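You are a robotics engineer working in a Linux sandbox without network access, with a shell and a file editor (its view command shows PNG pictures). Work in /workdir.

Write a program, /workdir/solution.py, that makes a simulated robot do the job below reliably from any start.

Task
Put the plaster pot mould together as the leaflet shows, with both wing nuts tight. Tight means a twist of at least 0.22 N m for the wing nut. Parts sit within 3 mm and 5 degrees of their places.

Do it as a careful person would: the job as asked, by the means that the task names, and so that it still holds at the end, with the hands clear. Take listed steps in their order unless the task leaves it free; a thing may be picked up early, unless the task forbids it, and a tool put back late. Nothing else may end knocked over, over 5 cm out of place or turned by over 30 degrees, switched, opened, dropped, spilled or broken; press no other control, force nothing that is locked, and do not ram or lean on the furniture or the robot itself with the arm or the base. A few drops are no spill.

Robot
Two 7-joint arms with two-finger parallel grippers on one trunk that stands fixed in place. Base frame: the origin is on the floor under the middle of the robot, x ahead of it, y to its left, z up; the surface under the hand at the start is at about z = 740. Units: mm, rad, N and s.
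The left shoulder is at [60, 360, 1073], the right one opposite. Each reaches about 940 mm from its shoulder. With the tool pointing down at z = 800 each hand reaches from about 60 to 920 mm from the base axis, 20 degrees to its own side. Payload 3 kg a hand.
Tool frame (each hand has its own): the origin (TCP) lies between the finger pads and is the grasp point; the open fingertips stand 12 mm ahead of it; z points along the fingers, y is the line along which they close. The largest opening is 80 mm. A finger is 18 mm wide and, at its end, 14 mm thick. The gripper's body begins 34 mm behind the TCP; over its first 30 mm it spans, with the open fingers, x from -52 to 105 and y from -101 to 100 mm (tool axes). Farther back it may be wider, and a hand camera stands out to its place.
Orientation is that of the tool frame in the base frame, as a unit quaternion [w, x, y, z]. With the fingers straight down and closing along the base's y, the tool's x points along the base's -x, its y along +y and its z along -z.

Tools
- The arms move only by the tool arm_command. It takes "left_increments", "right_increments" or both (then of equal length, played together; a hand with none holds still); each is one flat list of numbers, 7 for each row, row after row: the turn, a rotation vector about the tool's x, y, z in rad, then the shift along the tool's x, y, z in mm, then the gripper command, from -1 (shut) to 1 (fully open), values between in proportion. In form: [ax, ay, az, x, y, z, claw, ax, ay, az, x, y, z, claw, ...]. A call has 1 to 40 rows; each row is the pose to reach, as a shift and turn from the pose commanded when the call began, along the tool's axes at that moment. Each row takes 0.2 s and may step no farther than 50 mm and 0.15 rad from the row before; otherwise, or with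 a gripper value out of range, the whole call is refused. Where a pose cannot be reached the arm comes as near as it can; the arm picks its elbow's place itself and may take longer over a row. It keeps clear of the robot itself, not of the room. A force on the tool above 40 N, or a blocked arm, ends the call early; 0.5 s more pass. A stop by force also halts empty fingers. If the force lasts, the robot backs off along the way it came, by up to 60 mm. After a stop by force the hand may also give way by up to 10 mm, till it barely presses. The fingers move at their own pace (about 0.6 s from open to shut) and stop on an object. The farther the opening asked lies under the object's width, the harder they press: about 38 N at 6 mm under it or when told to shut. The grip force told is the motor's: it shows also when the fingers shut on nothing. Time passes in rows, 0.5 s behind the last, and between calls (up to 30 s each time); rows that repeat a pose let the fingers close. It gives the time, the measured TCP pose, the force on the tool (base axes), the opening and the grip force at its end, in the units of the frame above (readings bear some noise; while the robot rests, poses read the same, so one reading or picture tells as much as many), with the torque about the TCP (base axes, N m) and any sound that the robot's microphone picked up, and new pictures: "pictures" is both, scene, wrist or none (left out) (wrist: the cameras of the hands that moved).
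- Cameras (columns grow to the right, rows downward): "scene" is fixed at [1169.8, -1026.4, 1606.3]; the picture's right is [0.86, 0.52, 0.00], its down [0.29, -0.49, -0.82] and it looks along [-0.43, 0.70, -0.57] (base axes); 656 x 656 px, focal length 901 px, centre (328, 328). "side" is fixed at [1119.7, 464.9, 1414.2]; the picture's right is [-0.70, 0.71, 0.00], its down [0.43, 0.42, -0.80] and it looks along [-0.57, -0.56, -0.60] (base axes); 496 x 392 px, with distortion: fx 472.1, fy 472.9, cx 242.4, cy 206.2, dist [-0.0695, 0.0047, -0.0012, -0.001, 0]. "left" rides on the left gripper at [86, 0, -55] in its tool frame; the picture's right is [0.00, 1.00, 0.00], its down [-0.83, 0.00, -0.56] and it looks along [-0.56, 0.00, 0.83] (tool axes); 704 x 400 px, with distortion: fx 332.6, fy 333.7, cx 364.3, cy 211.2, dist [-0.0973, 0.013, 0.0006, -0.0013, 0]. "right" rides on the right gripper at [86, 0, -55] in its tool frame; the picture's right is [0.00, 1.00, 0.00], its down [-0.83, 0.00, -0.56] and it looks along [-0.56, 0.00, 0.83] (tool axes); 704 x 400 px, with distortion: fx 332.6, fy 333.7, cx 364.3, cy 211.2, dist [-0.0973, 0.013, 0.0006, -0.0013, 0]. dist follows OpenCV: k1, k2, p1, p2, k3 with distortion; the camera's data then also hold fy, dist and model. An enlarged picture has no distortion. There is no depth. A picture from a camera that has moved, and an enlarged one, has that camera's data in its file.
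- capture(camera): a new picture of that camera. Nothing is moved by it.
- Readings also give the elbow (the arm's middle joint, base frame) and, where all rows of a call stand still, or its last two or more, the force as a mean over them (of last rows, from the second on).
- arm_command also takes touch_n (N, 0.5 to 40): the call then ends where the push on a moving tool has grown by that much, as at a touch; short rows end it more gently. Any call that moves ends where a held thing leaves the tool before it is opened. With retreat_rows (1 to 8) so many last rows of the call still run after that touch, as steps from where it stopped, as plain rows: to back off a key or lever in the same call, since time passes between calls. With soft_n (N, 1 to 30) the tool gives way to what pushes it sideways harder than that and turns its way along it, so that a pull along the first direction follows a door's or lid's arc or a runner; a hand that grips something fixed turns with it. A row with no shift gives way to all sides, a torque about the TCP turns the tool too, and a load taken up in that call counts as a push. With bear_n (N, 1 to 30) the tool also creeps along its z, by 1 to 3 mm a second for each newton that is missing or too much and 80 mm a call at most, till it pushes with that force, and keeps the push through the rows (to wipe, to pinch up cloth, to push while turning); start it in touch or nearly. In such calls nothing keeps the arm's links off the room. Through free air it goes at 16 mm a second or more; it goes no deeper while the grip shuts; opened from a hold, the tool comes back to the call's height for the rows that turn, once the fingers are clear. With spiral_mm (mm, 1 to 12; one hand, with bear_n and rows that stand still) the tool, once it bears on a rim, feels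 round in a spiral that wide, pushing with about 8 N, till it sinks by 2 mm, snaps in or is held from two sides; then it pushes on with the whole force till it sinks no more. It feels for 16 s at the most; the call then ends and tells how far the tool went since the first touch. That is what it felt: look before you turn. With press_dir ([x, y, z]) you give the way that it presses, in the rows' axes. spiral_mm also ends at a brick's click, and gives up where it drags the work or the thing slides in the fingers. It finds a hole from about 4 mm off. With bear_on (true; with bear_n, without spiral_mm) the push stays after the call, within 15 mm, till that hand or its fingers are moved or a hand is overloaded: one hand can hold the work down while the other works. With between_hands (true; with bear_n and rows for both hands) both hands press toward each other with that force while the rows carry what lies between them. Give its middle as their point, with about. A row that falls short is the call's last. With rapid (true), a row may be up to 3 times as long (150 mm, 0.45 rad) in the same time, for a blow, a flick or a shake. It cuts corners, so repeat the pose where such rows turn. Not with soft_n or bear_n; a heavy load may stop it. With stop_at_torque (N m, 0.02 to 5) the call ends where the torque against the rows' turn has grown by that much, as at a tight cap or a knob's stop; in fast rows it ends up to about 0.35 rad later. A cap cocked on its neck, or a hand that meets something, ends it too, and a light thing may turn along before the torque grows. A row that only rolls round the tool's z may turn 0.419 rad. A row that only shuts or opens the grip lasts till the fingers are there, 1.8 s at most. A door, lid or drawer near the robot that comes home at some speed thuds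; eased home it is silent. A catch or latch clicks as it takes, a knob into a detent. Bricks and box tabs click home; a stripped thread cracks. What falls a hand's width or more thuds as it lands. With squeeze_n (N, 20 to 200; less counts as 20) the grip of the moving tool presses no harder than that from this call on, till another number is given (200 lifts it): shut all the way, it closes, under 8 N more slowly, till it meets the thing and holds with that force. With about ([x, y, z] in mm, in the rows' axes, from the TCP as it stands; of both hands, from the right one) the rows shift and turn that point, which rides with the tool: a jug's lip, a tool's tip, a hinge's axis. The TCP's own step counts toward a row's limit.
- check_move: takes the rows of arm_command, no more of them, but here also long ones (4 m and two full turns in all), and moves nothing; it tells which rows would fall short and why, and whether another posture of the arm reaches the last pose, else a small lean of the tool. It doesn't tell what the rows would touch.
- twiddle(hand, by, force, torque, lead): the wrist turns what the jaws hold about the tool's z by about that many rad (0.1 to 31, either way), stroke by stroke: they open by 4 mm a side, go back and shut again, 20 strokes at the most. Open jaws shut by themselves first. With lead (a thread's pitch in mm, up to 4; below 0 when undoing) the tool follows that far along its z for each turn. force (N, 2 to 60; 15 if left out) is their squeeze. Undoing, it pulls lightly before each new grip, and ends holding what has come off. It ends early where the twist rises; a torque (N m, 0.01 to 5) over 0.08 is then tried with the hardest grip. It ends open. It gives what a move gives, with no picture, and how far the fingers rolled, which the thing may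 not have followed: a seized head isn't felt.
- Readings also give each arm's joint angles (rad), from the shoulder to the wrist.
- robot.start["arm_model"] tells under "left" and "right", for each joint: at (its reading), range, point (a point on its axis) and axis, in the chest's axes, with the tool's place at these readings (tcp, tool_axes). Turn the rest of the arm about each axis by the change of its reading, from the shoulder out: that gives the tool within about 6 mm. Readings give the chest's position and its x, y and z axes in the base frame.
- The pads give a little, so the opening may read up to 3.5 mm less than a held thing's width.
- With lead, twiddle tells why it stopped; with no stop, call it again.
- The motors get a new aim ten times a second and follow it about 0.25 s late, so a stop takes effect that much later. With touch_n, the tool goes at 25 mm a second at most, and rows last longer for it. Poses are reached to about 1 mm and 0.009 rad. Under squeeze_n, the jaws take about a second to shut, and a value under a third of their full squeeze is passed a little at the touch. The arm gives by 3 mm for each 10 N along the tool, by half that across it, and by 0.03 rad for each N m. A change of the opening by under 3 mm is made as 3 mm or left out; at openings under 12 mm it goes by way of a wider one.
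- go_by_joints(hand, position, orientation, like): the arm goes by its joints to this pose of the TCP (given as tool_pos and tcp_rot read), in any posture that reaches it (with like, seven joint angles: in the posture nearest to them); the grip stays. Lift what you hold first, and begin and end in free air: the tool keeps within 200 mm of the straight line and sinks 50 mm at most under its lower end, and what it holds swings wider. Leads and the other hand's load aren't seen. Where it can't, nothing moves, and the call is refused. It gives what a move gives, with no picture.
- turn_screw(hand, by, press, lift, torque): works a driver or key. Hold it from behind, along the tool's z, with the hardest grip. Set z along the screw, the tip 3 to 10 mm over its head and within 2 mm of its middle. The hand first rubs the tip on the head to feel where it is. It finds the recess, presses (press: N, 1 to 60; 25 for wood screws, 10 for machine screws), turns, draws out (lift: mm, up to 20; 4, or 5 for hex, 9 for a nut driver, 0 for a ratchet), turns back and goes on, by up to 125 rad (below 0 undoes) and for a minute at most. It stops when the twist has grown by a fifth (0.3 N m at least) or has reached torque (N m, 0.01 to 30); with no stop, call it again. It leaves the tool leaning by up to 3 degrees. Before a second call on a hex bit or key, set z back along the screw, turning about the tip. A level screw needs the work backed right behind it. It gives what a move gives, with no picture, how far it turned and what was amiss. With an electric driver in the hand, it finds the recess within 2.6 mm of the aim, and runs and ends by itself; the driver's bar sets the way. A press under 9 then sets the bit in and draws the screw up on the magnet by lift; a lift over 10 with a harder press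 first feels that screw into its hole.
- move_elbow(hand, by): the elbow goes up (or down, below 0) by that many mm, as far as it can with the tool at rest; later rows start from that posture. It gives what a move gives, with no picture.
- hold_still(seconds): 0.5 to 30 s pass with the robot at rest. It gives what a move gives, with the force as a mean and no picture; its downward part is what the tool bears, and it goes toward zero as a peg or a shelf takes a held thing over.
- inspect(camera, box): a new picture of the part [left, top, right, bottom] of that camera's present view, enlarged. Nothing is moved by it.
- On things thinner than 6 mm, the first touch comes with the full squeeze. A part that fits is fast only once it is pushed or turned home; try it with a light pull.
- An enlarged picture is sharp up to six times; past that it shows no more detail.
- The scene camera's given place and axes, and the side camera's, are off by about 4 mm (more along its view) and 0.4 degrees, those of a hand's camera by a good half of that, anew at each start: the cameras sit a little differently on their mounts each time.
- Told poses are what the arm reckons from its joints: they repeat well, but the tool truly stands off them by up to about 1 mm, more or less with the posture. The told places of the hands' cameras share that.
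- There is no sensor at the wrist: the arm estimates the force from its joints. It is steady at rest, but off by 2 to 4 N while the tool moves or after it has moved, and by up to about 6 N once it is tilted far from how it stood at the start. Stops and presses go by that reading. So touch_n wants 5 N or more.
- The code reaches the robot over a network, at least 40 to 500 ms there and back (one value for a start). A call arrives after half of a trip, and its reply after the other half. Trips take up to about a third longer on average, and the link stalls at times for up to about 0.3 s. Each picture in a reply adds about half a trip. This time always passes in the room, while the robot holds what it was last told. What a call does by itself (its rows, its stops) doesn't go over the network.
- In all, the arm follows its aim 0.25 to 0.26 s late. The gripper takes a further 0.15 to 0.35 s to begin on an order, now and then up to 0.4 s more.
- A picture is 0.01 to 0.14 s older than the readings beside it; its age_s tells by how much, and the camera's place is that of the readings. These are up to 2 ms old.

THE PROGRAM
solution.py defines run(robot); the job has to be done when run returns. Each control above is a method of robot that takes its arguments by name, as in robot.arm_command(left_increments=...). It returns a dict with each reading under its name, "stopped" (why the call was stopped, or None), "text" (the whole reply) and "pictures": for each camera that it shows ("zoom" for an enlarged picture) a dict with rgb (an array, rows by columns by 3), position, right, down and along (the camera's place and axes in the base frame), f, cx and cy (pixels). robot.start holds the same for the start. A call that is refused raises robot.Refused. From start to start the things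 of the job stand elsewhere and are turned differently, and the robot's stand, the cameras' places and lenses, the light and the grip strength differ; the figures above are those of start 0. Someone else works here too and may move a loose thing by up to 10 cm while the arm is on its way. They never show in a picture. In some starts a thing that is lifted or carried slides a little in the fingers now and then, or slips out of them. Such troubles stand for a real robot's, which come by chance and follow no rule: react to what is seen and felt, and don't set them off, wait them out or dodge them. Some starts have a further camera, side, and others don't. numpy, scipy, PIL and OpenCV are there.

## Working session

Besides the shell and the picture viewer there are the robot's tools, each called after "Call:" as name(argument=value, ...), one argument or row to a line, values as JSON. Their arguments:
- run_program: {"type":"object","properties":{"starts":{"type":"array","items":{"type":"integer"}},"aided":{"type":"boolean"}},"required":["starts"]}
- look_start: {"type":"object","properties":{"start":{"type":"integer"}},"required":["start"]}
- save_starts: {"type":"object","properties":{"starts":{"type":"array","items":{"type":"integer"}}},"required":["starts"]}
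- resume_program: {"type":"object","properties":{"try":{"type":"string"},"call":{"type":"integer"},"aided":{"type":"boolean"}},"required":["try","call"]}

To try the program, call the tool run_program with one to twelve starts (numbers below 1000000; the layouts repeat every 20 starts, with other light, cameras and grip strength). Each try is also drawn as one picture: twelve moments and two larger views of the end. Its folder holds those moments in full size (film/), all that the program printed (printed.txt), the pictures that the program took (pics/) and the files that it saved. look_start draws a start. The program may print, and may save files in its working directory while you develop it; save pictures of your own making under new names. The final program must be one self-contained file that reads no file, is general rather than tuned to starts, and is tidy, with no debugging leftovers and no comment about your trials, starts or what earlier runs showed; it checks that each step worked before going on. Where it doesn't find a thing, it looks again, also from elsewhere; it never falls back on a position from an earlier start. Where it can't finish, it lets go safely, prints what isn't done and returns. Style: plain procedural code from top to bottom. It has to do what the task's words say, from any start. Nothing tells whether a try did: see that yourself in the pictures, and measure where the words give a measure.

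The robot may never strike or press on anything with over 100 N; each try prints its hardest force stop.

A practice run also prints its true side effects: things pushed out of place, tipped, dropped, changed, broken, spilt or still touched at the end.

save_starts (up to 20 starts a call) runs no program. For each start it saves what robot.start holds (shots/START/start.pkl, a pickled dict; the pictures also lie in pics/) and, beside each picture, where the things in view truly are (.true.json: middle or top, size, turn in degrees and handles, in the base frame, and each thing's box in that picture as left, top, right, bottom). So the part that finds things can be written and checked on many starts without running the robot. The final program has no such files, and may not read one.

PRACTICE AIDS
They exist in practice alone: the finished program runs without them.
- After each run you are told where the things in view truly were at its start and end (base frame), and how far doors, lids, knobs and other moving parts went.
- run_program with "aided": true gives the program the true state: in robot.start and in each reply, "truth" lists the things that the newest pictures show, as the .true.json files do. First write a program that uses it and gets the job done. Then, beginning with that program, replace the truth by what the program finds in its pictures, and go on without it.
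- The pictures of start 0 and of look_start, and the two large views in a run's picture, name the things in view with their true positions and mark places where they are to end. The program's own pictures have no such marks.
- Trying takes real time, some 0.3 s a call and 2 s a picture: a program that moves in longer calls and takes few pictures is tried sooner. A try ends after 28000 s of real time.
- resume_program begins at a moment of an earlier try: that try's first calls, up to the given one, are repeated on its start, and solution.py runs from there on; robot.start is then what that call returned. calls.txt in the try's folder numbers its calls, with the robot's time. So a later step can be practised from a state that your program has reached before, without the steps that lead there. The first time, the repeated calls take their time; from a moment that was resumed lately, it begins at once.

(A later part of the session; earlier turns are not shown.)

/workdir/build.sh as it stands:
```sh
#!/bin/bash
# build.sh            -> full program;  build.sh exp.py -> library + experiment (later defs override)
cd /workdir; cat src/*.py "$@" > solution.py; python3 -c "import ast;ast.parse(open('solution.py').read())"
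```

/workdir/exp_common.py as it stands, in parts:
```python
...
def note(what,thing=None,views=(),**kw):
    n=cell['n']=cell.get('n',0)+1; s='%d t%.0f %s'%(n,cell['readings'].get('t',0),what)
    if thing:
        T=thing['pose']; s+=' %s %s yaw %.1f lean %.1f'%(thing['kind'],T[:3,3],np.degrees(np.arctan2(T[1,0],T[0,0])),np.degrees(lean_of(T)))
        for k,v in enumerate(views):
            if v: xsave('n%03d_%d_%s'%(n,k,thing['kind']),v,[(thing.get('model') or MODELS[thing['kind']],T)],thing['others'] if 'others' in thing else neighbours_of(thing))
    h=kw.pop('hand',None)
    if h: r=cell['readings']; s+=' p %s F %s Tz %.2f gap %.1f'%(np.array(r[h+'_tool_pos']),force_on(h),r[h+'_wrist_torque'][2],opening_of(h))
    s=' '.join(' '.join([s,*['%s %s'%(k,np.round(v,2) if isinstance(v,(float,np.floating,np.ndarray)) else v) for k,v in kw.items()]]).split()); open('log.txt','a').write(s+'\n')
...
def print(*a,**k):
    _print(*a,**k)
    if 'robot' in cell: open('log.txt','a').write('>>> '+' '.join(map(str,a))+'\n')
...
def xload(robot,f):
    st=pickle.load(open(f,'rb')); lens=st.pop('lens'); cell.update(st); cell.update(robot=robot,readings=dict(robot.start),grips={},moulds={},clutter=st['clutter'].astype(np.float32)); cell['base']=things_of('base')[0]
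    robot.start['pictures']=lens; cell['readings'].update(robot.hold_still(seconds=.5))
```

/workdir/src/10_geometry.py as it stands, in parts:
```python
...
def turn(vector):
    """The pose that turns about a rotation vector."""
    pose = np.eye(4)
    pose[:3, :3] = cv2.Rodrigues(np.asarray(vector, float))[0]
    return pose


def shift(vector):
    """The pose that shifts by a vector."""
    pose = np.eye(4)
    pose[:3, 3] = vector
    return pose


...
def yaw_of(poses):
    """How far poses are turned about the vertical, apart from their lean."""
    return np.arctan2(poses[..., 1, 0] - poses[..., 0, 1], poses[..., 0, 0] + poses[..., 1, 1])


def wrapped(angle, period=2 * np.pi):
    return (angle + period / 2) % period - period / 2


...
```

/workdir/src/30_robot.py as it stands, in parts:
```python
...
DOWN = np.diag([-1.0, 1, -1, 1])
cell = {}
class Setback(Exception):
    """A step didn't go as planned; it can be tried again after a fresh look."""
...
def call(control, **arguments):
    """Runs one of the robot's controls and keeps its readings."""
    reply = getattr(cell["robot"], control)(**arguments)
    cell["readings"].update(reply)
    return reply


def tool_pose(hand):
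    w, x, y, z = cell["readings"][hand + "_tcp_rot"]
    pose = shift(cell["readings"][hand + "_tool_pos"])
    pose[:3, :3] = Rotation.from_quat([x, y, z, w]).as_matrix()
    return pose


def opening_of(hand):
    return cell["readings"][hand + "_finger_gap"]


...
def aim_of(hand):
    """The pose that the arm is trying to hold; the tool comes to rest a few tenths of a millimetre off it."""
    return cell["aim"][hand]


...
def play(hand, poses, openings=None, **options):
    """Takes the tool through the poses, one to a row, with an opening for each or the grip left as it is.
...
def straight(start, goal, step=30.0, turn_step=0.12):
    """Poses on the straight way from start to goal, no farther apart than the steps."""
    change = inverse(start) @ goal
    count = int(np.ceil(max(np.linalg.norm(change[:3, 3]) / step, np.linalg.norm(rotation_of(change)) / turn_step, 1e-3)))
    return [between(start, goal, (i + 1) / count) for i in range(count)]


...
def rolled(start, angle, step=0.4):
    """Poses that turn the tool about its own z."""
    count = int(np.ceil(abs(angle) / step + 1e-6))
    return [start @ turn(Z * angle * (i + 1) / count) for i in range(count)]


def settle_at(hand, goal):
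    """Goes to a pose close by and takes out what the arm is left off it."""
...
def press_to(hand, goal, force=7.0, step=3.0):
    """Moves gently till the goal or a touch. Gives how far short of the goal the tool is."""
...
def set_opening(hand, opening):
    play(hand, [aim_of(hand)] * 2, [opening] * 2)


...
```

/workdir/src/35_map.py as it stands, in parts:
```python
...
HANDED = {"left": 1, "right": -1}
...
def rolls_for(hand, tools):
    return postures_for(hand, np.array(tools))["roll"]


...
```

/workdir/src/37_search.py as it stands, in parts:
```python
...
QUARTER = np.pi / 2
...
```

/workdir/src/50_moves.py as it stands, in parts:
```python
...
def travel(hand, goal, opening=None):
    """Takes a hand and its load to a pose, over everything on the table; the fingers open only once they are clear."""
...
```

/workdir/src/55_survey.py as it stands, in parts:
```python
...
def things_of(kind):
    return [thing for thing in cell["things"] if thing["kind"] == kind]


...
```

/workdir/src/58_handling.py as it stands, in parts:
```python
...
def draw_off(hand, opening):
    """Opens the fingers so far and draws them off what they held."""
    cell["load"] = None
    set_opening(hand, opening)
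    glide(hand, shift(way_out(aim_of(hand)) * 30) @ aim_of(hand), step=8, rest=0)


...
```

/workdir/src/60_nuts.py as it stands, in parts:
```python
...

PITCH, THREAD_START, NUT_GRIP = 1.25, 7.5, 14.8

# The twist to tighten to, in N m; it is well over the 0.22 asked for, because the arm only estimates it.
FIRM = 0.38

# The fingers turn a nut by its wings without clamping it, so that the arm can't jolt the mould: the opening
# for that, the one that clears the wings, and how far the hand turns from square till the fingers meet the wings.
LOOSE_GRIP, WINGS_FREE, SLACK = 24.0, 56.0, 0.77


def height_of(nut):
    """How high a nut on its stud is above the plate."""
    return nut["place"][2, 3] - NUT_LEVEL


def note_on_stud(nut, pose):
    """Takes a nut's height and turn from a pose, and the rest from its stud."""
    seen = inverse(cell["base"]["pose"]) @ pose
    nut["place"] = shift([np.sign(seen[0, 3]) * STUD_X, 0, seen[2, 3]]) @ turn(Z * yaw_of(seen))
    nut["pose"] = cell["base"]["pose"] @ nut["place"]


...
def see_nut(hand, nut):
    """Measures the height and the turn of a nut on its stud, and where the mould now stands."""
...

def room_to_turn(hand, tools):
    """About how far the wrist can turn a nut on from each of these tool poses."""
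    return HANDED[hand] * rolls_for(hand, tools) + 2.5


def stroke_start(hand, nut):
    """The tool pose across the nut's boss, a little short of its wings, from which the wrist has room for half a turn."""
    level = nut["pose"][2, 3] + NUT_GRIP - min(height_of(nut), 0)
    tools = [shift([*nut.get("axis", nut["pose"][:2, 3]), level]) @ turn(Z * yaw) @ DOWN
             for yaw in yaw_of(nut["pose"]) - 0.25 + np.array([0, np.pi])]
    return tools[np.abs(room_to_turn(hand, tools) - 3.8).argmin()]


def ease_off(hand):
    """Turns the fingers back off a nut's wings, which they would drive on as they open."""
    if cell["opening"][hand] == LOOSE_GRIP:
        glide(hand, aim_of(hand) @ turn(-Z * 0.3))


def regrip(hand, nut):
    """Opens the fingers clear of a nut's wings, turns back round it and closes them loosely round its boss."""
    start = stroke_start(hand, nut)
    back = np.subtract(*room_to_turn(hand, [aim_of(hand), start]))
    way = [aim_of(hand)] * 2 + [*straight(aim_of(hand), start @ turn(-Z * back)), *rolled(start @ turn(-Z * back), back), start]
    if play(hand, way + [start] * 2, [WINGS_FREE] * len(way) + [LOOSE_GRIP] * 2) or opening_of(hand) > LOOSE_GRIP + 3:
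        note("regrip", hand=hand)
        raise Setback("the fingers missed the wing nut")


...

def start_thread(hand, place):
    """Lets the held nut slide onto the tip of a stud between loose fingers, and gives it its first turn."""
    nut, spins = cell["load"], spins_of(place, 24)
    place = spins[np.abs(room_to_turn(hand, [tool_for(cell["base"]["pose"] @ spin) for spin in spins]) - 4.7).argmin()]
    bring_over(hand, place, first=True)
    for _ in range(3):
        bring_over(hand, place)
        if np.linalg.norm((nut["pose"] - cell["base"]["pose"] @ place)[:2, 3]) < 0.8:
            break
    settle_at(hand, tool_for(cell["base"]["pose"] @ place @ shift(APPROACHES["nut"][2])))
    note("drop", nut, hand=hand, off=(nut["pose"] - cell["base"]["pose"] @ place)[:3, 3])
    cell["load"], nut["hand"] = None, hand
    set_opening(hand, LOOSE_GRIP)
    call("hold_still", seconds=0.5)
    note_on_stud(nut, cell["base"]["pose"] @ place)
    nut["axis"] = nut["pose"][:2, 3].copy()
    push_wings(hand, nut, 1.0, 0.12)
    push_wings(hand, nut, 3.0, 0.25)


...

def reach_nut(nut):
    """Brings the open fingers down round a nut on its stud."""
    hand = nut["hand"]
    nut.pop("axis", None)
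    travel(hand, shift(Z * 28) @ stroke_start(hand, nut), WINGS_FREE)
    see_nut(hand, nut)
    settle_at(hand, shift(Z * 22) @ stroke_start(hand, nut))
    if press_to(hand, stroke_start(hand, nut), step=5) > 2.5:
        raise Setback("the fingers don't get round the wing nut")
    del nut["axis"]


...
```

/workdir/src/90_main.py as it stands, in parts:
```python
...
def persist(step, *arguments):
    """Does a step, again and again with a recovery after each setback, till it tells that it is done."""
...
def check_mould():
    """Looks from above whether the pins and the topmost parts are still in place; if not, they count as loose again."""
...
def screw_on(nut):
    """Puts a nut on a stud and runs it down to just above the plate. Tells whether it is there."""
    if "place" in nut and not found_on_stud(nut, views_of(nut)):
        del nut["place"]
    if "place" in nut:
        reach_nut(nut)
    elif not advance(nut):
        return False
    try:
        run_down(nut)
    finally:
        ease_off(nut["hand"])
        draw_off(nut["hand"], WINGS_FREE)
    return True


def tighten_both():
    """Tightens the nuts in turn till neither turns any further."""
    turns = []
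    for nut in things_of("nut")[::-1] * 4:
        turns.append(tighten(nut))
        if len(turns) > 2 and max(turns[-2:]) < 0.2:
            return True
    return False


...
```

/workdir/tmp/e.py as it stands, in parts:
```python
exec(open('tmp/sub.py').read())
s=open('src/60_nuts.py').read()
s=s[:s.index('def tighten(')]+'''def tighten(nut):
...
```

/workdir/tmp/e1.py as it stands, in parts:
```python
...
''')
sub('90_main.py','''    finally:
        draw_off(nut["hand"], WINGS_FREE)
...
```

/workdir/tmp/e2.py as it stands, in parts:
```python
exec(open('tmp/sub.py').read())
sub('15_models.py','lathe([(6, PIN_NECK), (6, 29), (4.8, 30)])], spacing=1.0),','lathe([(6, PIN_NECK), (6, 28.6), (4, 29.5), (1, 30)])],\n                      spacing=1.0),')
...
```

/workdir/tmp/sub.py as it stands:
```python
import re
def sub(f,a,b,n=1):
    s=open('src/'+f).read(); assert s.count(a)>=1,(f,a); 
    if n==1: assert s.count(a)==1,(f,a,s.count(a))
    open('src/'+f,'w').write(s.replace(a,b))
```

```bash
cd /workdir; for r in 029 030; do echo == $r; cut -c1-170 runs/${r}_start8/curve.txt | head -70; done; for s in 8 12; do echo == 026 $s; grep -n "TRUE.*pin\|tight\|>>>" runs/026_start$s/log.txt | cut -c1-170 | tail -14; done; sed -n '/^def tighten(/,/^$/p' old/src_ctx8/60_nuts.py
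```

```text
== 029
nut high 0.84 {}
-0.42 -0.42 T 0.03 0.03 F[-0.1  1.1 -0.3] g23.8 b(701, 31, 794)/-160 n(626, 3, 851)/-136 n(776, 58, 852)/-38 
-0.32 -0.32 T -0.03 -0.04 F[-0.4  0.3 -0.4] g23.8 b(701, 31, 794)/-160 n(626, 3, 851)/-136 n(776, 58, 852)/-38 
-0.12 -0.12 T -0.17 -0.17 F[-0.5  0.6 -0.6] g23.8 b(701, 31, 794)/-160 n(626, 3, 851)/-136 n(776, 58, 852)/-38 
0.18 0.18 T 0.00 0.01 F[ 1.5  0.8 -0.1] g23.8 b(701, 31, 794)/-160 n(626, 3, 851)/-136 n(776, 58, 852)/-48 
0.48 0.47 T 0.09 0.10 F[1.6 0.7 0.1] g23.8 b(701, 31, 794)/-160 n(626, 3, 851)/-136 n(776, 58, 852)/-64 
0.78 0.78 T -0.03 -0.01 F[1.2 0.3 0.2] g24.1 b(701, 31, 794)/-160 n(626, 3, 851)/-136 n(776, 58, 852)/-81 
1.08 1.08 T -0.01 0.00 F[-0.3  0.8  0. ] g24.1 b(701, 31, 794)/-160 n(626, 3, 851)/-136 n(776, 58, 852)/-98 
1.38 1.38 T 0.01 0.01 F[0.4 0.3 0.6] g24.1 b(701, 31, 794)/-160 n(626, 3, 851)/-136 n(776, 58, 852)/-115 
1.68 1.68 T -0.03 -0.01 F[ 0.7 -0.3  0.1] g24.1 b(701, 31, 794)/-160 n(626, 3, 851)/-136 n(776, 58, 852)/-132 
1.98 1.98 T -0.04 -0.04 F[-0.5  1.7  1.1] g24.1 b(701, 31, 794)/-160 n(626, 3, 851)/-136 n(776, 58, 852)/-149 
2.28 2.28 T -0.16 -0.15 F[0.6 1.1 0.3] g24.1 b(701, 31, 794)/-160 n(626, 3, 851)/-136 n(776, 58, 851)/-167 
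2.58 2.57 T -0.09 -0.09 F[0.1 0.5 0.4] g24.1 b(701, 31, 794)/-160 n(626, 3, 851)/-136 n(776, 58, 851)/176 
nut high -0.26 {}
-0.42 -0.42 T 0.00 0.01 F[ 1.2 -0.1  1.7] g23.8 b(701, 31, 794)/-160 n(626, 3, 851)/-136 n(776, 58, 851)/176 
-0.32 -0.32 T -0.07 -0.07 F[ 1.4 -1.7  1.1] g23.8 b(701, 31, 794)/-160 n(626, 3, 851)/-136 n(776, 58, 851)/176 
-0.12 -0.12 T -0.04 -0.05 F[0.5 0.3 1. ] g23.8 b(701, 31, 794)/-160 n(626, 3, 851)/-136 n(776, 58, 851)/176 
0.08 0.07 T 0.01 0.01 F[1.  0.  0.7] g23.8 b(701, 31, 794)/-160 n(626, 3, 851)/-138 n(776, 58, 851)/176 
0.28 0.28 T 0.01 0.02 F[-0.9  2.5  1.5] g23.8 b(701, 31, 794)/-160 n(626, 3, 851)/-150 n(776, 58, 851)/176 
0.48 0.48 T 0.03 0.03 F[-1.9  2.6  0.8] g23.8 b(701, 31, 794)/-160 n(626, 3, 851)/-161 n(776, 58, 851)/176 
0.68 0.68 T 0.03 0.02 F[-0.7  1.1  0.3] g24.1 b(701, 31, 794)/-160 n(626, 3, 851)/-172 n(776, 58, 851)/176 
0.88 0.88 T 0.09 0.07 F[-1.1  0.8  1.4] g21.6 b(701, 31, 794)/-160 n(626, 3, 851)/173 n(776, 58, 851)/176 
1.08 1.08 T 0.27 0.20 F[ 2.8  5.3 -1.8] g22.3 b(701, 31, 794)/-160 n(626, 3, 851)/163 n(776, 58, 851)/176 
1.28 1.27 T 0.24 0.15 F[1.4 5.2 0.2] g22.7 b(701, 31, 794)/-160 n(626, 3, 851)/153 n(776, 58, 851)/176 
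1.48 1.47 T 0.44 0.39 F[ 3.3  6.3 -1.4] g23.8 b(701, 29, 794)/-161 n(626, 3, 851)/143 n(777, 54, 851)/175 
1.68 1.68 T 0.01 0.01 F[ 4.4  0.5 -0.5] g24.5 b(704, 21, 794)/-167 n(626, 4, 851)/127 n(782, 39, 851)/169 
== 030
== 026 8
203:169 t660 checkpoint tighten_both calls 356
211:177 t679 tighten p [777.4 56.8 854.7] F [ 1. -0.4 0.7] Tz -0.14 gap 16.9 total 1.31 lag -0.01
215:181 t691 tighten p [777.1 56.7 854.5] F [0.8 0.2 0.8] Tz -0.09 gap 16.9 total 2.59 lag 0.03
219:185 t704 tighten p [777. 56.8 855.2] F [0.7 0.2 2.1] Tz -0.09 gap 15.8 total 3.61 lag 0.28
223:189 t718 tighten p [777.5 56.9 855.2] F [ 1.2 -0.2 1.2] Tz -0.05 gap 16.2 total 4.02 lag 0.57
231:197 t745 tighten p [627. 2.8 854.1] F [0.2 1.3 2.7] Tz 0.09 gap 17.3 total 1.31 lag -0.01
235:201 t758 tighten p [626.6 3.8 855.2] F [ 1.1 -0.5 1.2] Tz -0.01 gap 16.6 total 2.43 lag 0.17
237:   TRUE t769 pin-1 (727.0, 43.0, 792.0, 27) rel [-27.8  -3.2  52.9]
240:205 t769 tighten p [627. 3.7 855.5] F [-1. -0.4 3.6] Tz 0.20 gap 15.8 total 3.3 lag 0.44
244:209 t784 tighten p [626.9 3.4 855.3] F [ 1.4 -0.5 1.4] Tz -0.12 gap 16.2 total 3.76 lag 0.57
254:219 t811 tighten p [777.9 57.1 855.8] F [0. 0.4 0.4] Tz 0.09 gap 16.6 total -0.01 lag 0.6
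263:   TRUE t844 pin+1 (679.0, 23.0, 785.0, 0) rel [24.5  0.4 45.7]
266:228 t844 tighten p [625.8 5.3 855.2] F [ 2.6 -2.9 1. ] Tz -0.08 gap 15.8 total -0.01 lag 0.47
268:>>> The mould is put together and both wing nuts are tight.
== 026 12
285:   TRUE t1003 pin+1 (659.0, -21.0, 785.0, 0) rel [23.1 -0.2 45.7]
287:   TRUE t1003 pin-1 (653.0, 28.0, 792.0, 26) rel [-25.9   5.3  52.8]
291:242 t1003 tighten p [635.5 79.9 855.4] F [-0.2 0. -0.6] Tz 0.05 gap 16.2 total -0.0 lag 0.58
300:251 t1037 tighten p [672.1 -76.3 855.7] F [-0.1 -0.8 0.3] Tz -0.15 gap 15.7 total 0.26 lag 0.43
309:260 t1070 tighten p [635.7 80.1 855.7] F [-1.8 -0.1 -2.5] Tz 0.01 gap 16.2 total -0.01 lag 0.59
318:269 t1110 tighten p [671.6 -75.7 855.8] F [ 0.3 0.2 -1.9] Tz 0.19 gap 16.5 total 0.43 lag 0.61
322:   TRUE t1130 pin+1 (661.0, -19.0, 785.0, 0) rel [22.6  2.2 45.5]
324:   TRUE t1130 pin-1 (657.0, 31.0, 792.0, 26) rel [-27.    9.3  52.6]
329:>>> Trying again: the mould is no longer where it was.
330:272 t1130 checkpoint tighten_both calls 520
339:281 t1154 tighten p [643.4 84.3 855.4] F [ 0.1 -0.3 0.1] Tz -0.02 gap 16.2 total -0.01 lag 0.55
348:290 t1190 tighten p [670.9 -74.1 855.9] F [-1. 0.1 0.4] Tz 0.13 gap 15.7 total -0.0 lag 0.46
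357:299 t1222 tighten p [643.8 84.2 855.3] F [ 1.6 0.4 -0.2] Tz 0.12 gap 16.0 total -0.01 lag 0.48
359:>>> The mould is put together and both wing nuts are tight.
def tighten(nut):
    """Turns a nut on till its wings bear on the fingers and resist firmly. Gives how far it turned."""
    hand, total = nut["hand"], 0.0
    reach_nut(nut)
    try:
        see_nut(hand, nut)
        for _ in range(14):
            turned, stopped = stroke(hand, nut, 1.3, 0.04, stop_at_torque=TIGHT)
            expected = yaw_of(nut["pose"])
            see_nut(hand, nut)
            lag = wrapped(yaw_of(nut["pose"]) - expected, np.pi)
            total += turned - lag
            note("tighten", hand=hand, total=total, lag=lag)
            if stopped and lag > 0.25:
                probe(hand)
                return total
        raise Setback("a wing nut turns without getting tight")
    finally:
        draw_off(hand, WINGS_FREE)cut: runs/030_start8/curve.txt: No such file or directory
```

```bash
cd /workdir; grep -n "checkpoint" runs/036_start27/log.txt | tail -8; cat > tmp/e3.py <<'EOF'
exec(open('tmp/sub.py').read())
s=open('src/60_nuts.py').read()
s=s.replace('''PITCH, THREAD_START, NUT_GRIP = 1.25, 7.5, 14.8''','''PITCH, THREAD_START = 1.25, 7.5''')
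a=s.index('# The fingers turn a nut by its wings without'); b=s.index('def height_of')
s=s[:a]+'''# A nut is spun by its wings with the fingers loosely round its boss, and tightened with them shut on its wing tips,
# since loose fingers snap back under load and jolt the mould. For each of these grips: the hand's turn from square
# across the boss, its height over the nut's underside, the opening asked and the opening to be expected.
SPINNING, CLAMPING = (-0.25, 14.8, 24.0, 24.0), (QUARTER, 20.5, 0.0, 41.0)

# The opening that clears the wings, and how far the hand turns from square till loose fingers meet the wings.
WINGS_FREE, SLACK = 56.0, 0.77


'''+s[b:]
a=s.index('def stroke_start'); b=s.index('def start_thread')
s=s[:a]+'''def stroke_start(hand, nut, grip):
    """The tool pose for a grip on a nut from which the wrist has room for half a turn."""
    level = nut["pose"][2, 3] + grip[1] - min(height_of(nut), 0)
    tools = [shift([*nut.get("axis", nut["pose"][:2, 3]), level]) @ turn(Z * yaw) @ DOWN
             for yaw in yaw_of(nut["pose"]) + grip[0] + np.array([0, np.pi])]
    return tools[np.abs(room_to_turn(hand, tools) - 3.8).argmin()]


def regrip(hand, nut, grip):
    """Opens the fingers clear of a nut's wings, turns back round it and takes this grip on it."""
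    start = stroke_start(hand, nut, grip)
    back = np.subtract(*room_to_turn(hand, [aim_of(hand), start]))
    way = [aim_of(hand)] * 2 + [*straight(aim_of(hand), start @ turn(-Z * back)), *rolled(start @ turn(-Z * back), back), start]
    if play(hand, way + [start] * 2, [WINGS_FREE] * len(way) + [grip[2]] * 2) or abs(opening_of(hand) - grip[3]) > 3:
        note("regrip", hand=hand)
        raise Setback("the fingers missed the wing nut")


def turn_nut(hand, nut, angle, step, slack=0.0, **options):
    """Rolls the hand through its slack and turns a nut on by so much at most. Gives the reason for a stop, if any."""
    start = tool_pose(hand)
    angle = min(angle + slack, room_to_turn(hand, [start])[0])
    stopped = play(hand, rolled(aim_of(hand), angle, step), **options)
    turned = max(angle / 2 + wrapped(yaw_of(start @ DOWN) - yaw_of(tool_pose(hand) @ DOWN) - angle / 2) - slack, 0)
    note_on_stud(nut, shift(-Z * PITCH * turned / (2 * np.pi)) @ nut["pose"] @ turn(-Z * turned))
    note("stroke", hand=hand, turned=turned, high=height_of(nut), s=stopped and stopped[-40:], e=tool_pose(hand)[:2, 3] - nut["axis"])
    return stopped


def push_wings(hand, nut, angle, step=0.4):
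    """Spins a nut on with loose fingers, which first have to come up to its wings."""
    slack = SLACK + wrapped(yaw_of(tool_pose(hand) @ DOWN) - yaw_of(nut["pose"]), np.pi)
    if turn_nut(hand, nut, angle, step, max(slack, 0)):
        raise Setback("a wing nut jams on its stud")


'''+s[b:]
s=s.replace('set_opening(hand, LOOSE_GRIP)','set_opening(hand, SPINNING[2])')
s=s.replace('''                regrip(hand, nut)
                if push_wings(hand, nut, min(left, np.pi)):
                    raise Setback("a wing nut jams on its stud")
''','''                regrip(hand, nut, SPINNING)
                push_wings(hand, nut, min(left, np.pi))
''')
a=s.index('def reach_nut')
s=s[:a]+'''def reach_nut(nut, grip):
    """Brings the open fingers down round a nut on its stud."""
    hand = nut["hand"]
    nut.pop("axis", None)
    travel(hand, shift(Z * 28) @ stroke_start(hand, nut, grip), WINGS_FREE)
    see_nut(hand, nut)
    settle_at(hand, shift(Z * 22) @ stroke_start(hand, nut, grip))
    if press_to(hand, stroke_start(hand, nut, grip), step=5) > 2.5:
        raise Setback("the fingers don't get round the wing nut")
    del nut["axis"]


def tighten(nut):
    """Turns a nut on till it resists firmly or even takes the mould along. Gives how far it turned on its stud."""
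    hand, turned, step = nut["hand"], 0.0, 0.06
    reach_nut(nut, CLAMPING)
    try:
        see_nut(hand, nut)
        regrip(hand, nut, CLAMPING)
        heading = yaw_of(cell["base"]["pose"])
        for _ in range(50):
            if room_to_turn(hand, [tool_pose(hand)])[0] < 0.4:
                regrip(hand, nut, CLAMPING)
            before = yaw_of(nut["place"])
            turn_nut(hand, nut, step, 0.03, stop_at_torque=2 * FIRM)
            twist = call("hold_still", seconds=0.5)[hand + "_wrist_torque"][2]
            see_nut(hand, nut)
            gained = wrapped(before - yaw_of(nut["place"]), np.pi)
            turned, step = turned + gained, np.clip(2 * gained, 0.06, 0.25 if twist < FIRM / 3 else 0.1)
            spun = wrapped(heading - yaw_of(cell["base"]["pose"]))
            note("tighten", hand=hand, turned=turned, spun=spun)
            if twist > FIRM or spun > 0.045:
                return turned
        raise Setback("a wing nut turns without getting tight")
    finally:
        draw_off(hand, WINGS_FREE)
'''
open('src/60_nuts.py','w').write(s)
sub('90_main.py','''        ease_off(nut["hand"])
''','')
sub('90_main.py','reach_nut(nut)','reach_nut(nut, SPINNING)')
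EOF
python3 tmp/e3.py; grep -n "LOOSE_GRIP\|NUT_GRIP\|ease_off" src/*.py; awk -F' ' '{t=substr($2,2)+0; if (t>985 && t<1002) print}' runs/036_start27/trace.txt | cut -c1-160
```

```text
124:108 t540 checkpoint check_mould calls 233
130:114 t546 checkpoint advance calls 239
147:129 t612 checkpoint check_mould calls 267
152:134 t618 checkpoint screw_on calls 272
192:170 t762 checkpoint screw_on calls 323
199:177 t817 checkpoint screw_on calls 346
237:211 t957 checkpoint tighten_both calls 398
504:438 t1344 checkpoint check_mould calls 614
414 t986.9 arm_command left n3 {'stop_at_torque': 0.76} p[742.8  57.3 854.3] q[ 0.64  0.9  -0.31  1.29  0.28  0.98  0.33] F[ 2.4  1.7 -0.3] T[-0.12  0.21  0.06]
415 t988.3 hold_still left n0 {'seconds': 0.5} p[742.8  57.3 854.3] q[ 0.64  0.9  -0.31  1.29  0.28  0.98  0.33] F[ 2.4  1.5 -0.1] T[-0.12  0.22  0.04] gap23.8 
417 t991.2 arm_command left n5 {'stop_at_torque': 0.76} p[742.8  57.2 854.2] q[ 0.61  0.9  -0.27  1.3   0.24  0.98  0.12] F[2.7 0.9 0.3] T[-0.05  0.3   0.04] ga
418 t992.6 hold_still left n0 {'seconds': 0.5} p[742.9  57.2 854.3] q[ 0.61  0.9  -0.26  1.3   0.24  0.98  0.12] F[2.2 1.5 0.8] T[-0.08  0.31  0.02] gap23.8  
420 t995.7 arm_command left n6 {'stop_at_torque': 0.76} p[742.9  57.1 854.2] q[ 0.57  0.89 -0.22  1.3   0.2   0.97 -0.11] F[2.4 0.2 0.6] T[0.13 0.29 0.09] gap23
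421 t997.2 hold_still left n0 {'seconds': 0.5} p[742.9  57.1 854.2] q[ 0.57  0.89 -0.22  1.3   0.2   0.97 -0.11] F[2.2 0.2 0.6] T[0.14 0.31 0.09] gap23.8  
423 t1000.2 arm_command left n6 {'stop_at_torque': 0.76} p[742.9  57.  854.1] q[ 0.54  0.89 -0.17  1.3   0.15  0.96 -0.34] F[ 1.6 -0.2 -1.1] T[-0.01  0.14  0.  
424 t1001.6 hold_still left n0 {'seconds': 0.5} p[742.9  57.  854.1] q[ 0.54  0.89 -0.17  1.3   0.15  0.96 -0.34] F[ 1.4 -0.2 -1.1] T[0.01 0.13 0.01] gap23.8  
```

```bash
cd /workdir; sed -n '395,401p' runs/036_start27/calls.txt; awk -F' ' '{t=substr($2,2)+0; if (t>950 && t<965) print}' runs/036_start27/trace.txt | cut -c1-60; cat > exp_t.py <<'EOF'
def run(robot):
    xload(robot,'/workdir/runs/036_start27/state211.pkl')
    persist(tighten_both)
    for nut in things_of('nut')*2: note('again'); tighten(nut)
    check_mould()
EOF
sed -i "s/s+=' p %s F %s Tz %.2f gap %.1f'%(np.array(r\[h+'_tool_pos'\]),force_on(h),r\[h+'_wrist_torque'\]\[2\],opening_of(h))/s+=' p %s F %s Tz %.2f gap %.1f'%(np.array(r[h+'_tool_pos']),force_on(h),r[h+'_wrist_torque'][2],opening_of(h))/" exp_common.py; ./build.sh exp_common.py exp_t.py
```

```text
395 950.9 s inspect
396 953.0 s arm_command
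397 954.9 s arm_command
398 956.7 s arm_command
399 963.8 s arm_command
400 964.3 s inspect
401 966.1 s arm_command
394 t950.4 arm_command left n8  p[742.6  56.9 854.7] q[ 0.3 
396 t953.0 arm_command left n4  p[742.6  56.9 854.4] q[ 0.33
397 t954.9 arm_command left n2  p[742.5  57.  854.4] q[ 0.33
398 t956.7 arm_command left n4  p[742.9  57.6 884.8] q[ 0.33
399 t963.8 arm_command left n30  p[742.2  56.3 882.6] q[ 0.7
```

Call:
resume_program(
  try="036_start27",
  call=398,
  aided=true,
)

```text
start 27: the program crashed; ended at 1653 s after 422 calls; force stops 0; side effects: none; picture: runs/037_start27/film.png
truly, at the start (base frame, mm): mould base middle [668.0, 85.0, 794.0], turned -21.0 degrees; plaster foot piece middle [705.0, 356.0, 763.0], turned -87.0 degrees; drain pin middle [622.0, 413.0, 764.0], turned -29.0 degrees; plaster side piece middle [785.0, 360.0, 775.0], turned 93.0 degrees; drain pin middle [791.0, 457.0, 764.0], turned -145.0 degrees; plaster side piece middle [679.0, -115.0, 775.0], turned -46.0 degrees; pouring plate middle [785.0, -160.0, 767.0], turned -90.0 degrees; wing nut middle [638.0, -268.0, 760.0], turned 136.0 degrees; wing nut middle [559.0, -150.0, 747.0], turned 71.0 degrees; ware board middle [710.0, -160.0, 750.0], turned -90.0 degrees; ware board middle [710.0, 356.0, 752.0], turned -87.0 degrees
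truly, at the end (base frame, mm): mould base middle [647.0, 79.0, 794.0], turned -12.0 degrees; plaster foot piece middle [646.0, 79.0, 774.0], turned -12.0 degrees; drain pin middle [623.0, 84.0, 785.0], turned 22.0 degrees; plaster side piece middle [644.0, 65.0, 808.0], turned 168.0 degrees; drain pin middle [670.0, 74.0, 785.0], turned 137.0 degrees; plaster side piece middle [649.0, 93.0, 808.0], turned -12.0 degrees; pouring plate middle [647.0, 79.0, 834.0], turned -12.0 degrees; wing nut middle [568.0, 95.0, 851.0], turned -150.0 degrees; wing nut middle [725.0, 62.0, 851.0], turned 21.0 degrees; ware board middle [710.0, 356.0, 752.0], turned -87.0 degrees; ware board middle [710.0, -160.0, 750.0], turned -90.0 degrees; leaflet middle [966.0, 51.0, 873.0], turned -91.0 degrees
Trying again: a wing nut isn't to be seen on its stud.
Trying again: a wing nut isn't to be seen on its stud.
Traceback (most recent call last):
  File "solution.py", line 2029, in run
    for nut in things_of('nut')*2: note('again'); tighten(nut)
                                                  ~~~~~~~^^^^^
  File "solution.py", line 1687, in tighten
    see_nut(hand, nut)
    ~~~~~~~^^^^^^^^^^^
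  File "solution.py", line 1576, in see_nut
    raise Setback("a wing nut isn't to be seen on its stud")
<run_path>.Setback: a wing nut isn't to be seen on its stud
```

```bash
cd /workdir; grep "tighten p\|tighten_both\|>>>\|again" runs/037_start27/log.txt | awk '{ if ($0 ~ /tighten p/) { n=split($0,a," "); printf "%s:Tz%s/g%s/t%s/s%s ", $2, a[n-6], a[n-4], a[n-2], a[n] } else print "\n" $0 }'; echo; grep -B7 ">>>" runs/037_start27/log.txt | cut -c1-170; tail -8 runs/037_start27/log.txt | cut -c1-170
```

```text
211 t958 checkpoint tighten_both calls 398
t975:Tz0.07/g41.7/t0.06/s-0.0 t979:Tz0.11/g41.7/t0.17/s-0.0 t984:Tz0.07/g41.7/t0.4/s-0.0 t989:Tz0.07/g41.7/t0.65/s-0.0 t994:Tz0.07/g41.7/t0.9/s-0.0 t999:Tz0.06/g41.7/t1.15/s-0.0 t1005:Tz-0.03/g41.7/t1.4/s-0.0 t1011:Tz0.06/g41.7/t1.65/s-0.01 t1016:Tz-0.02/g41.7/t1.91/s-0.0 t1021:Tz0.10/g41.7/t2.16/s-0.0 t1026:Tz0.00/g41.7/t2.39/s-0.0 t1031:Tz0.17/g41.7/t2.65/s-0.0 t1035:Tz0.16/g41.7/t2.75/s-0.0 t1039:Tz0.19/g41.7/t2.85/s-0.0 t1043:Tz0.02/g41.7/t2.96/s-0.0 t1054:Tz0.15/g41.9/t3.18/s-0.0 t1058:Tz0.10/g41.9/t3.28/s-0.0 t1063:Tz-0.11/g41.9/t3.46/s-0.0 t1068:Tz-0.01/g41.9/t3.72/s-0.0 t1073:Tz0.03/g41.9/t3.97/s-0.0 t1079:Tz0.06/g41.9/t4.22/s-0.01 t1086:Tz0.39/g41.9/t4.4/s-0.01 t1113:Tz-0.01/g41.7/t0.06/s-0.0 t1117:Tz0.03/g41.7/t0.18/s0.0 t1122:Tz-0.15/g41.7/t0.43/s-0.0 t1127:Tz-0.09/g41.7/t0.67/s-0.0 t1132:Tz0.08/g41.7/t0.91/s-0.0 t1138:Tz0.13/g41.7/t1.17/s0.0 t1142:Tz0.03/g41.7/t1.27/s0.0 t1146:Tz0.10/g41.7/t1.48/s-0.0 t1152:Tz0.16/g41.7/t1.75/s-0.0 t1156:Tz0.09/g41.7/t1.85/s0.0 t1160:Tz-0.13/g41.7/t2.03/s0.01 t1165:Tz0.01/g41.7/t2.27/s0.0 t1177:Tz0.15/g41.7/t2.49/s0.01 t1182:Tz0.22/g41.7/t2.57/s0.01 t1187:Tz0.18/g41.7/t2.65/s0.01 t1192:Tz0.01/g41.5/t2.69/s0.01 t1196:Tz-0.20/g41.2/t2.69/s0.01 t1200:Tz-0.11/g40.6/t2.7/s0.01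 t1203:Tz-0.19/g40.0/t2.7/s0.0 t1208:Tz-0.34/g39.1/t2.68/s0.01 t1212:Tz-0.16/g14.1/t3.02/s-0.0 t1218:Tz0.01/g14.2/t3.3/s-0.0 t1223:Tz0.14/g14.7/t3.6/s-0.0 t1227:Tz-0.15/g2.9/t2.44/s-0.01 t1231:Tz-0.12/g2.9/t2.24/s-0.01 t1235:Tz-0.05/g2.9/t2.25/s-0.01 t1239:Tz-0.10/g2.7/t2.25/s-0.0 t1243:Tz-0.01/g2.9/t2.25/s-0.01 t1246:Tz-0.03/g2.9/t2.25/s-0.0 t1251:Tz-0.03/g2.9/t2.25/s-0.0 t1255:Tz-0.05/g2.9/t2.26/s-0.0 t1259:Tz-0.02/g3.0/t2.27/s-0.0 t1263:Tz0.06/g3.1/t2.28/s-0.0 t1267:Tz0.03/g3.1/t2.3/s-0.0 t1270:Tz0.01/g3.1/t2.33/s-0.0 t1274:Tz0.05/g3.1/t2.37/s-0.0 t1278:Tz0.08/g3.1/t2.41/s0.0 t1283:Tz0.00/g0.0/t2.61/s0.01 
>>> Trying again: a wing nut isn't to be seen on its stud.

463 t1294 checkpoint tighten_both calls 600
t1327:Tz0.26/g41.7/t0.01/s0.0 t1331:Tz0.28/g41.5/t0.01/s0.0 t1335:Tz0.29/g41.5/t0.02/s0.0 t1339:Tz0.09/g41.2/t0.02/s0.0 t1343:Tz0.04/g40.5/t0.01/s-0.0 t1347:Tz-0.15/g39.9/t0.02/s0.0 t1351:Tz-0.19/g38.9/t0.0/s0.0 
>>> Trying again: a wing nut isn't to be seen on its stud.

500 t1360 checkpoint tighten_both calls 639
t1392:Tz0.16/g41.7/t0.0/s-0.0 t1397:Tz0.40/g41.5/t0.01/s0.0 t1426:Tz0.43/g41.7/t0.03/s0.0 t1452:Tz0.20/g41.7/t0.0/s0.0 t1456:Tz0.14/g41.5/t0.0/s0.01 t1460:Tz0.03/g41.4/t0.01/s0.01 t1464:Tz-0.12/g41.2/t0.02/s0.01 t1468:Tz0.01/g40.5/t0.01/s0.01 t1472:Tz-0.16/g39.8/t0.01/s0.01 t1476:Tz0.12/g26.4/t-0.01/s0.0 t1480:Tz0.13/g26.1/t-0.0/s0.0 t1484:Tz0.03/g25.6/t-0.01/s0.0 t1488:Tz0.00/g25.1/t-0.02/s-0.0 t1492:Tz-0.10/g24.4/t-0.02/s0.0 t1495:Tz-0.47/g23.2/t-0.04/s0.0 t1499:Tz-0.41/g21.3/t-0.06/s-0.0 t1503:Tz-0.34/g19.9/t-0.08/s-0.0 t1507:Tz-0.25/g18.8/t-0.1/s-0.0 t1511:Tz-0.50/g17.6/t-0.12/s-0.0 t1515:Tz-0.33/g16.3/t-0.14/s-0.0 t1519:Tz-0.40/g14.5/t-0.17/s-0.0 t1523:Tz0.14/g14.2/t-0.18/s-0.0 t1527:Tz0.00/g3.3/t-0.35/s-0.0 t1531:Tz0.25/g3.4/t-0.35/s-0.0 t1535:Tz0.44/g3.9/t-0.33/s0.0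 
614 t1540 again
t1565:Tz0.00/g41.7/t0.05/s-0.0 t1570:Tz0.03/g41.7/t0.12/s-0.0 t1574:Tz0.15/g41.7/t0.23/s-0.0 t1579:Tz0.18/g41.5/t0.24/s-0.0 t1583:Tz-0.29/g41.2/t0.25/s-0.0 t1587:Tz-0.27/g40.6/t0.25/s-0.0 t1591:Tz-0.45/g40.0/t0.24/s-0.0 t1595:Tz-0.48/g39.1/t0.15/s-0.04 t1599:Tz-0.17/g24.8/t0.1/s-0.06 t1603:Tz-0.30/g24.1/t0.09/s-0.06 t1607:Tz-0.44/g23.1/t0.08/s-0.06 t1611:Tz-0.05/g14.5/t-0.27/s-0.07 t1615:Tz0.01/g14.5/t-0.23/s-0.07 t1619:Tz0.06/g14.5/t-0.17/s-0.07 t1624:Tz0.13/g14.5/t-0.08/s-0.06 t1628:Tz0.06/g14.8/t-0.06/s-0.07 t1632:Tz0.02/g15.0/t-0.05/s-0.07 t1636:Tz-0.04/g15.1/t-0.05/s-0.07 t1640:Tz-0.07/g15.1/t-0.05/s-0.07 t1644:Tz-0.31/g14.5/t-0.05/s-0.07 
   TRUE t1283 plate (668.0, 88.0, 834.0, 0) rel [-0.9 -0.4 93.7]
457 t1283 mould base [668.32 87.38 740.18] yaw -21.4 lean 0.3 q 0.72 by [-0.7 -0.06 -0.08]
458 t1283 nut nut [593.79 116.62 839.66] yaw 25.9 lean 0.3 q 0.47 n 51 high -0.34 off [ 0. -0.46] lag -0.1
459 t1283 tighten p [594. 113.7 868.3] F [-0.3 -1.5 1.8] Tz 0.00 gap 0.0 turned 2.61 spun 0.01
460 t1287 stroke p [593.3 115. 868.7] F [-3.6 1. 3.1] Tz 0.24 gap 0.0 turned 0.25 high -0.39 s None e [-1.76 -1.99]
461 t1288 mould base [668.41 87.32 740.28] yaw -21.4 lean 0.4 q 0.7 by [ 0.09 -0.07 0.1 ]
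462 t1288 nut nut [593.82 116.82 840.06] yaw 26.1 lean 0.3 q 0.39 n 51 high -0.03 off [-0.1 -0.32] lag 0.25
>>> Trying again: a wing nut isn't to be seen on its stud.
--
   TRUE t1355 side-1 (667.0, 67.0, 808.0, 0) rel [  8.  -16.6  69.4]
   TRUE t1355 pin+1 (694.0, 74.0, 785.0, 0) rel [30.6 -0.3 46.4]
   TRUE t1355 side+1 (675.0, 95.0, 808.0, 0) rel [ 5.3 12.4 69.5]
   TRUE t1355 plate (671.0, 81.0, 834.0, 0) rel [ 6.7 -2.2 95.4]
   TRUE t1355 nut-1 (594.0, 104.0, 851.0, 0) rel [-73.4  -8.6 112.6]
498 t1355 mould base [666.21 83.35 738.8 ] yaw -17.3 lean 0.1 q 0.41 by [ 0.56 -1.91 0.26]
499 t1355 nut nut [742.46 59.6 846.61] yaw -60.9 lean 0.2 q 0.15 n 51 high 7.65 off [ 0.07 -0.04] lag -0.94
>>> Trying again: a wing nut isn't to be seen on its stud.
   TRUE t1647 side-1 (644.0, 65.0, 808.0, 0) rel [ -6.8 -17.2  67.7]
   TRUE t1647 pin+1 (670.0, 74.0, 785.0, 0) rel [16.4 -2.3 44.8]
   TRUE t1647 side+1 (650.0, 93.0, 808.0, 0) rel [-7.5 11.4 67.9]
   TRUE t1647 plate (647.0, 79.0, 834.0, 0) rel [-7.2 -3.1 93.8]
   TRUE t1647 nut-1 (569.0, 95.0, 851.0, 0) rel [-86.7  -5.8 110.8]
   TRUE t1647 nut+1 (725.0, 62.0, 851.0, 0) rel [ 72.7  -1.5 110.8]
700 t1647 mould base [652.57 78.1 738.33] yaw -12.9 lean 0.4 q 0.33 by [-2. -1.67 -1.87]
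701 t1647 nut nut [573.87 95.78 836.56] yaw 30.7 lean 0.5 q 0.4 n 51 high -1.15 off [ 0.05 -0.31] lag -0.02
```

```bash
cd /workdir
cat > tmp/e4.py <<'EOF'
exec(open('tmp/sub.py').read())
s=open('src/60_nuts.py').read()
a=s.index('# The twist to tighten to'); b=s.index('def height_of')
s=s[:a]+'''# The twist to tighten to, in N m; it is well over the 0.22 asked for, because the arm only estimates it.
FIRM = 0.32

# A nut is spun by its wings with the fingers loosely round its boss, so that the arm can't drag the mould. It is
# tightened with them shut on its boss, since loose fingers snap back under load. For each of these grips: how far
# from square the hand takes it, and how far from square the fingers meet the wings; the opening asked, and expected.
SPINNING = {"lead": 0.25, "bearing": 0.77, "asked": 24.0, "width": 24.0}
CLAMPING = {"lead": 0.5, "bearing": 0.5, "asked": 0.0, "width": 17.0}
WINGS_FREE = 56.0


'''+s[b:]
s=s.replace('PITCH, THREAD_START = 1.25, 7.5','PITCH, THREAD_START, NUT_GRIP = 1.25, 7.5, 14.8')
a=s.index('def room_to_turn'); b=s.index('def start_thread')
s=s[:a]+'''def room_to_turn(hand, tools, way=1):
    """About how far the wrist can turn a nut on (way 1) or back (way -1) from each of these tool poses."""
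    return way * HANDED[hand] * rolls_for(hand, tools) + 2.5


def stroke_start(hand, nut, grip, way=1):
    """The tool pose across a nut's boss, a little short of its wings, from which the wrist has room for half a turn."""
    level = nut["pose"][2, 3] + NUT_GRIP - min(height_of(nut), 0)
    tools = [shift([*nut.get("axis", nut["pose"][:2, 3]), level]) @ turn(Z * yaw) @ DOWN
             for yaw in yaw_of(nut["pose"]) - way * grip["lead"] + np.array([0, np.pi])]
    return tools[np.abs(room_to_turn(hand, tools, way) - 3.8).argmin()]


def regrip(hand, nut, grip, way=1):
    """Opens the fingers clear of a nut's wings, turns back round it and takes this grip on its boss."""
    start = stroke_start(hand, nut, grip, way)
    back = np.subtract(*room_to_turn(hand, [aim_of(hand), start]))
    poses = [aim_of(hand)] * 2 + [*straight(aim_of(hand), start @ turn(-Z * back)), *rolled(start @ turn(-Z * back), back), start]
    stopped = play(hand, poses + [start] * 2, [WINGS_FREE] * len(poses) + [grip["asked"]] * 2)
    if stopped or abs(opening_of(hand) - grip["width"]) > 4:
        note("regrip", hand=hand)
        raise Setback("the fingers missed the wing nut")


def turn_nut(hand, nut, grip, angle, step, **options):
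    """Turns a nut that is in this grip on, or back, by so much at most. Gives the reason for a stop, if there was one."""
    way, start = np.sign(angle), yaw_of(tool_pose(hand) @ DOWN)
    slack = max(grip["bearing"] + way * wrapped(start - yaw_of(nut["pose"]), np.pi), 0)
    roll = min(abs(angle) + slack, room_to_turn(hand, [tool_pose(hand)], way)[0])
    stopped = play(hand, rolled(aim_of(hand), way * roll, step), **options)
    turned = way * max(roll / 2 + wrapped(way * (start - yaw_of(tool_pose(hand) @ DOWN)) - roll / 2) - slack, 0)
    note_on_stud(nut, shift(-Z * PITCH * turned / (2 * np.pi)) @ nut["pose"] @ turn(-Z * turned))
    note("stroke", hand=hand, turned=turned, high=height_of(nut), s=stopped and stopped[-40:], e=tool_pose(hand)[:2, 3] - nut["axis"])
    return stopped


def twist_let_go(hand):
    """Opens the fingers and gives the twist that they bore; while the arm rests, the error of its estimate stays the same."""
    loaded = cell["readings"][hand + "_wrist_torque"][2]
    set_opening(hand, WINGS_FREE)
    return loaded - cell["readings"][hand + "_wrist_torque"][2]


'''+s[b:]
s=s.replace('SPINNING[2]','SPINNING["asked"]')
s=s.replace('''    push_wings(hand, nut, 1.0, 0.12)
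    push_wings(hand, nut, 3.0, 0.25)
''','''    turn_nut(hand, nut, SPINNING, 1.0, 0.12)
    turn_nut(hand, nut, SPINNING, 3.0, 0.25)
''')
s=s.replace('''                push_wings(hand, nut, min(left, np.pi))
''','''                if turn_nut(hand, nut, SPINNING, min(left, np.pi), 0.4):
                    raise Setback("a wing nut jams on its stud")
''')
a=s.index('def tighten')
s=s[:a]+'''def tighten(nut, undo=0.0):
    """Turns a nut on till it resists firmly, and back again by undo. Gives how far it turned on."""
    hand, turned, near = nut["hand"], 0.0, True
    reach_nut(nut, CLAMPING)
    try:
        see_nut(hand, nut)
        for _ in range(30):
            regrip(hand, nut, CLAMPING)
            before, heading = yaw_of(nut["place"]), yaw_of(cell["base"]["pose"])
            angle, limit = (0.2, 2.5 * FIRM) if near else (0.8, 0.8 * FIRM)
            stopped = turn_nut(hand, nut, CLAMPING, angle, 0.04, stop_at_torque=limit)
            twist = twist_let_go(hand)
            see_nut(hand, nut)
            gained, spun = wrapped(before - yaw_of(nut["place"]), np.pi), wrapped(heading - yaw_of(cell["base"]["pose"]))
            turned, near = turned + gained, stopped or twist > FIRM / 3 or gained < angle - 0.07
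            note("tighten", hand=hand, stop=bool(stopped), twist=twist, turned=turned, spun=spun)
            if twist > FIRM or spun > 0.05:
                break
        else:
            raise Setback("a wing nut doesn't get tight")
        if undo:
            regrip(hand, nut, CLAMPING, -1)
            turn_nut(hand, nut, CLAMPING, -undo, 0.1)
            see_nut(hand, nut)
        return turned
    finally:
        draw_off(hand, WINGS_FREE)
'''
open('src/60_nuts.py','w').write(s)
sub('90_main.py','''    turns = []
    for nut in things_of("nut")[::-1] * 4:
        turns.append(tighten(nut))
        if len(turns) > 2 and max(turns[-2:]) < 0.2:
            return True
    return False
''','''    for nut in things_of("nut") * 4:
        if tighten(nut) < 0.2:
            return True
    return False
''')
EOF
python3 tmp/e4.py; cat > exp_t.py <<'EOF'
def run(robot):
    xload(robot,'/workdir/runs/036_start27/state211.pkl')
    a,b=things_of('nut')
    try:
        for nut,undo in ((b,1.4),(a,0),(b,0),(a,0)): note('again'); tighten(nut,undo)
    except Setback as e: print(e)
EOF
./build.sh exp_common.py exp_t.py
```

```text
(no output)
```

Call:
resume_program(
  try="036_start27",
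  call=398,
  aided=true,
)

```text
start 27: the program ran to its end; ended at 1237 s after 113 calls; force stops 0; side effects: none; picture: runs/038_start27/film.png
truly, at the start (base frame, mm): mould base middle [668.0, 85.0, 794.0], turned -21.0 degrees; plaster foot piece middle [705.0, 356.0, 763.0], turned -87.0 degrees; drain pin middle [622.0, 413.0, 764.0], turned -29.0 degrees; plaster side piece middle [785.0, 360.0, 775.0], turned 93.0 degrees; drain pin middle [791.0, 457.0, 764.0], turned -145.0 degrees; plaster side piece middle [679.0, -115.0, 775.0], turned -46.0 degrees; pouring plate middle [785.0, -160.0, 767.0], turned -90.0 degrees; wing nut middle [638.0, -268.0, 760.0], turned 136.0 degrees; wing nut middle [559.0, -150.0, 747.0], turned 71.0 degrees; ware board middle [710.0, -160.0, 750.0], turned -90.0 degrees; ware board middle [710.0, 356.0, 752.0], turned -87.0 degrees
truly, at the end (base frame, mm): mould base middle [667.0, 85.0, 794.0], turned -21.0 degrees; plaster foot piece middle [667.0, 85.0, 774.0], turned -21.0 degrees; drain pin middle [645.0, 94.0, 785.0], turned 64.0 degrees; plaster side piece middle [662.0, 72.0, 808.0], turned 160.0 degrees; plaster side piece middle [672.0, 99.0, 808.0], turned -21.0 degrees; pouring plate middle [667.0, 85.0, 834.0], turned -21.0 degrees; wing nut middle [593.0, 113.0, 851.0], turned -173.0 degrees; wing nut middle [742.0, 57.0, 851.0], turned 26.0 degrees; ware board middle [710.0, 356.0, 752.0], turned -87.0 degrees; ware board middle [710.0, -160.0, 750.0], turned -90.0 degrees; leaflet middle [966.0, 51.0, 873.0], turned -91.0 degrees
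truly, parts that move: pink mailer left inner wall turns from 90 (shut) to 0 (open) degrees: 0 at the start, 0 to 0 on the way, 0 at the end; pink mailer left wall top turns from 90 (shut) to 0 (open) degrees: 0 at the start, 0 to 0 on the way, 0 at the end; pink mailer left outer wall turns from 90 (shut) to 0 (open) degrees: -0 at the start, -0 to -0 on the way, -0 at the end; pink mailer left back ear turns from 90 (shut) to 0 (open) degrees: 0 at the start, 0 to 0 on the way, 0 at the end; pink mailer left front ear turns from 90 (shut) to 0 (open) degrees: -0 at the start, -0 to -0 on the way, -0 at the end; pink mailer left lid wing turns from 90 (shut) to 0 (open) degrees: 0 at the start, 0 to 0 on the way, 0 at the end
```

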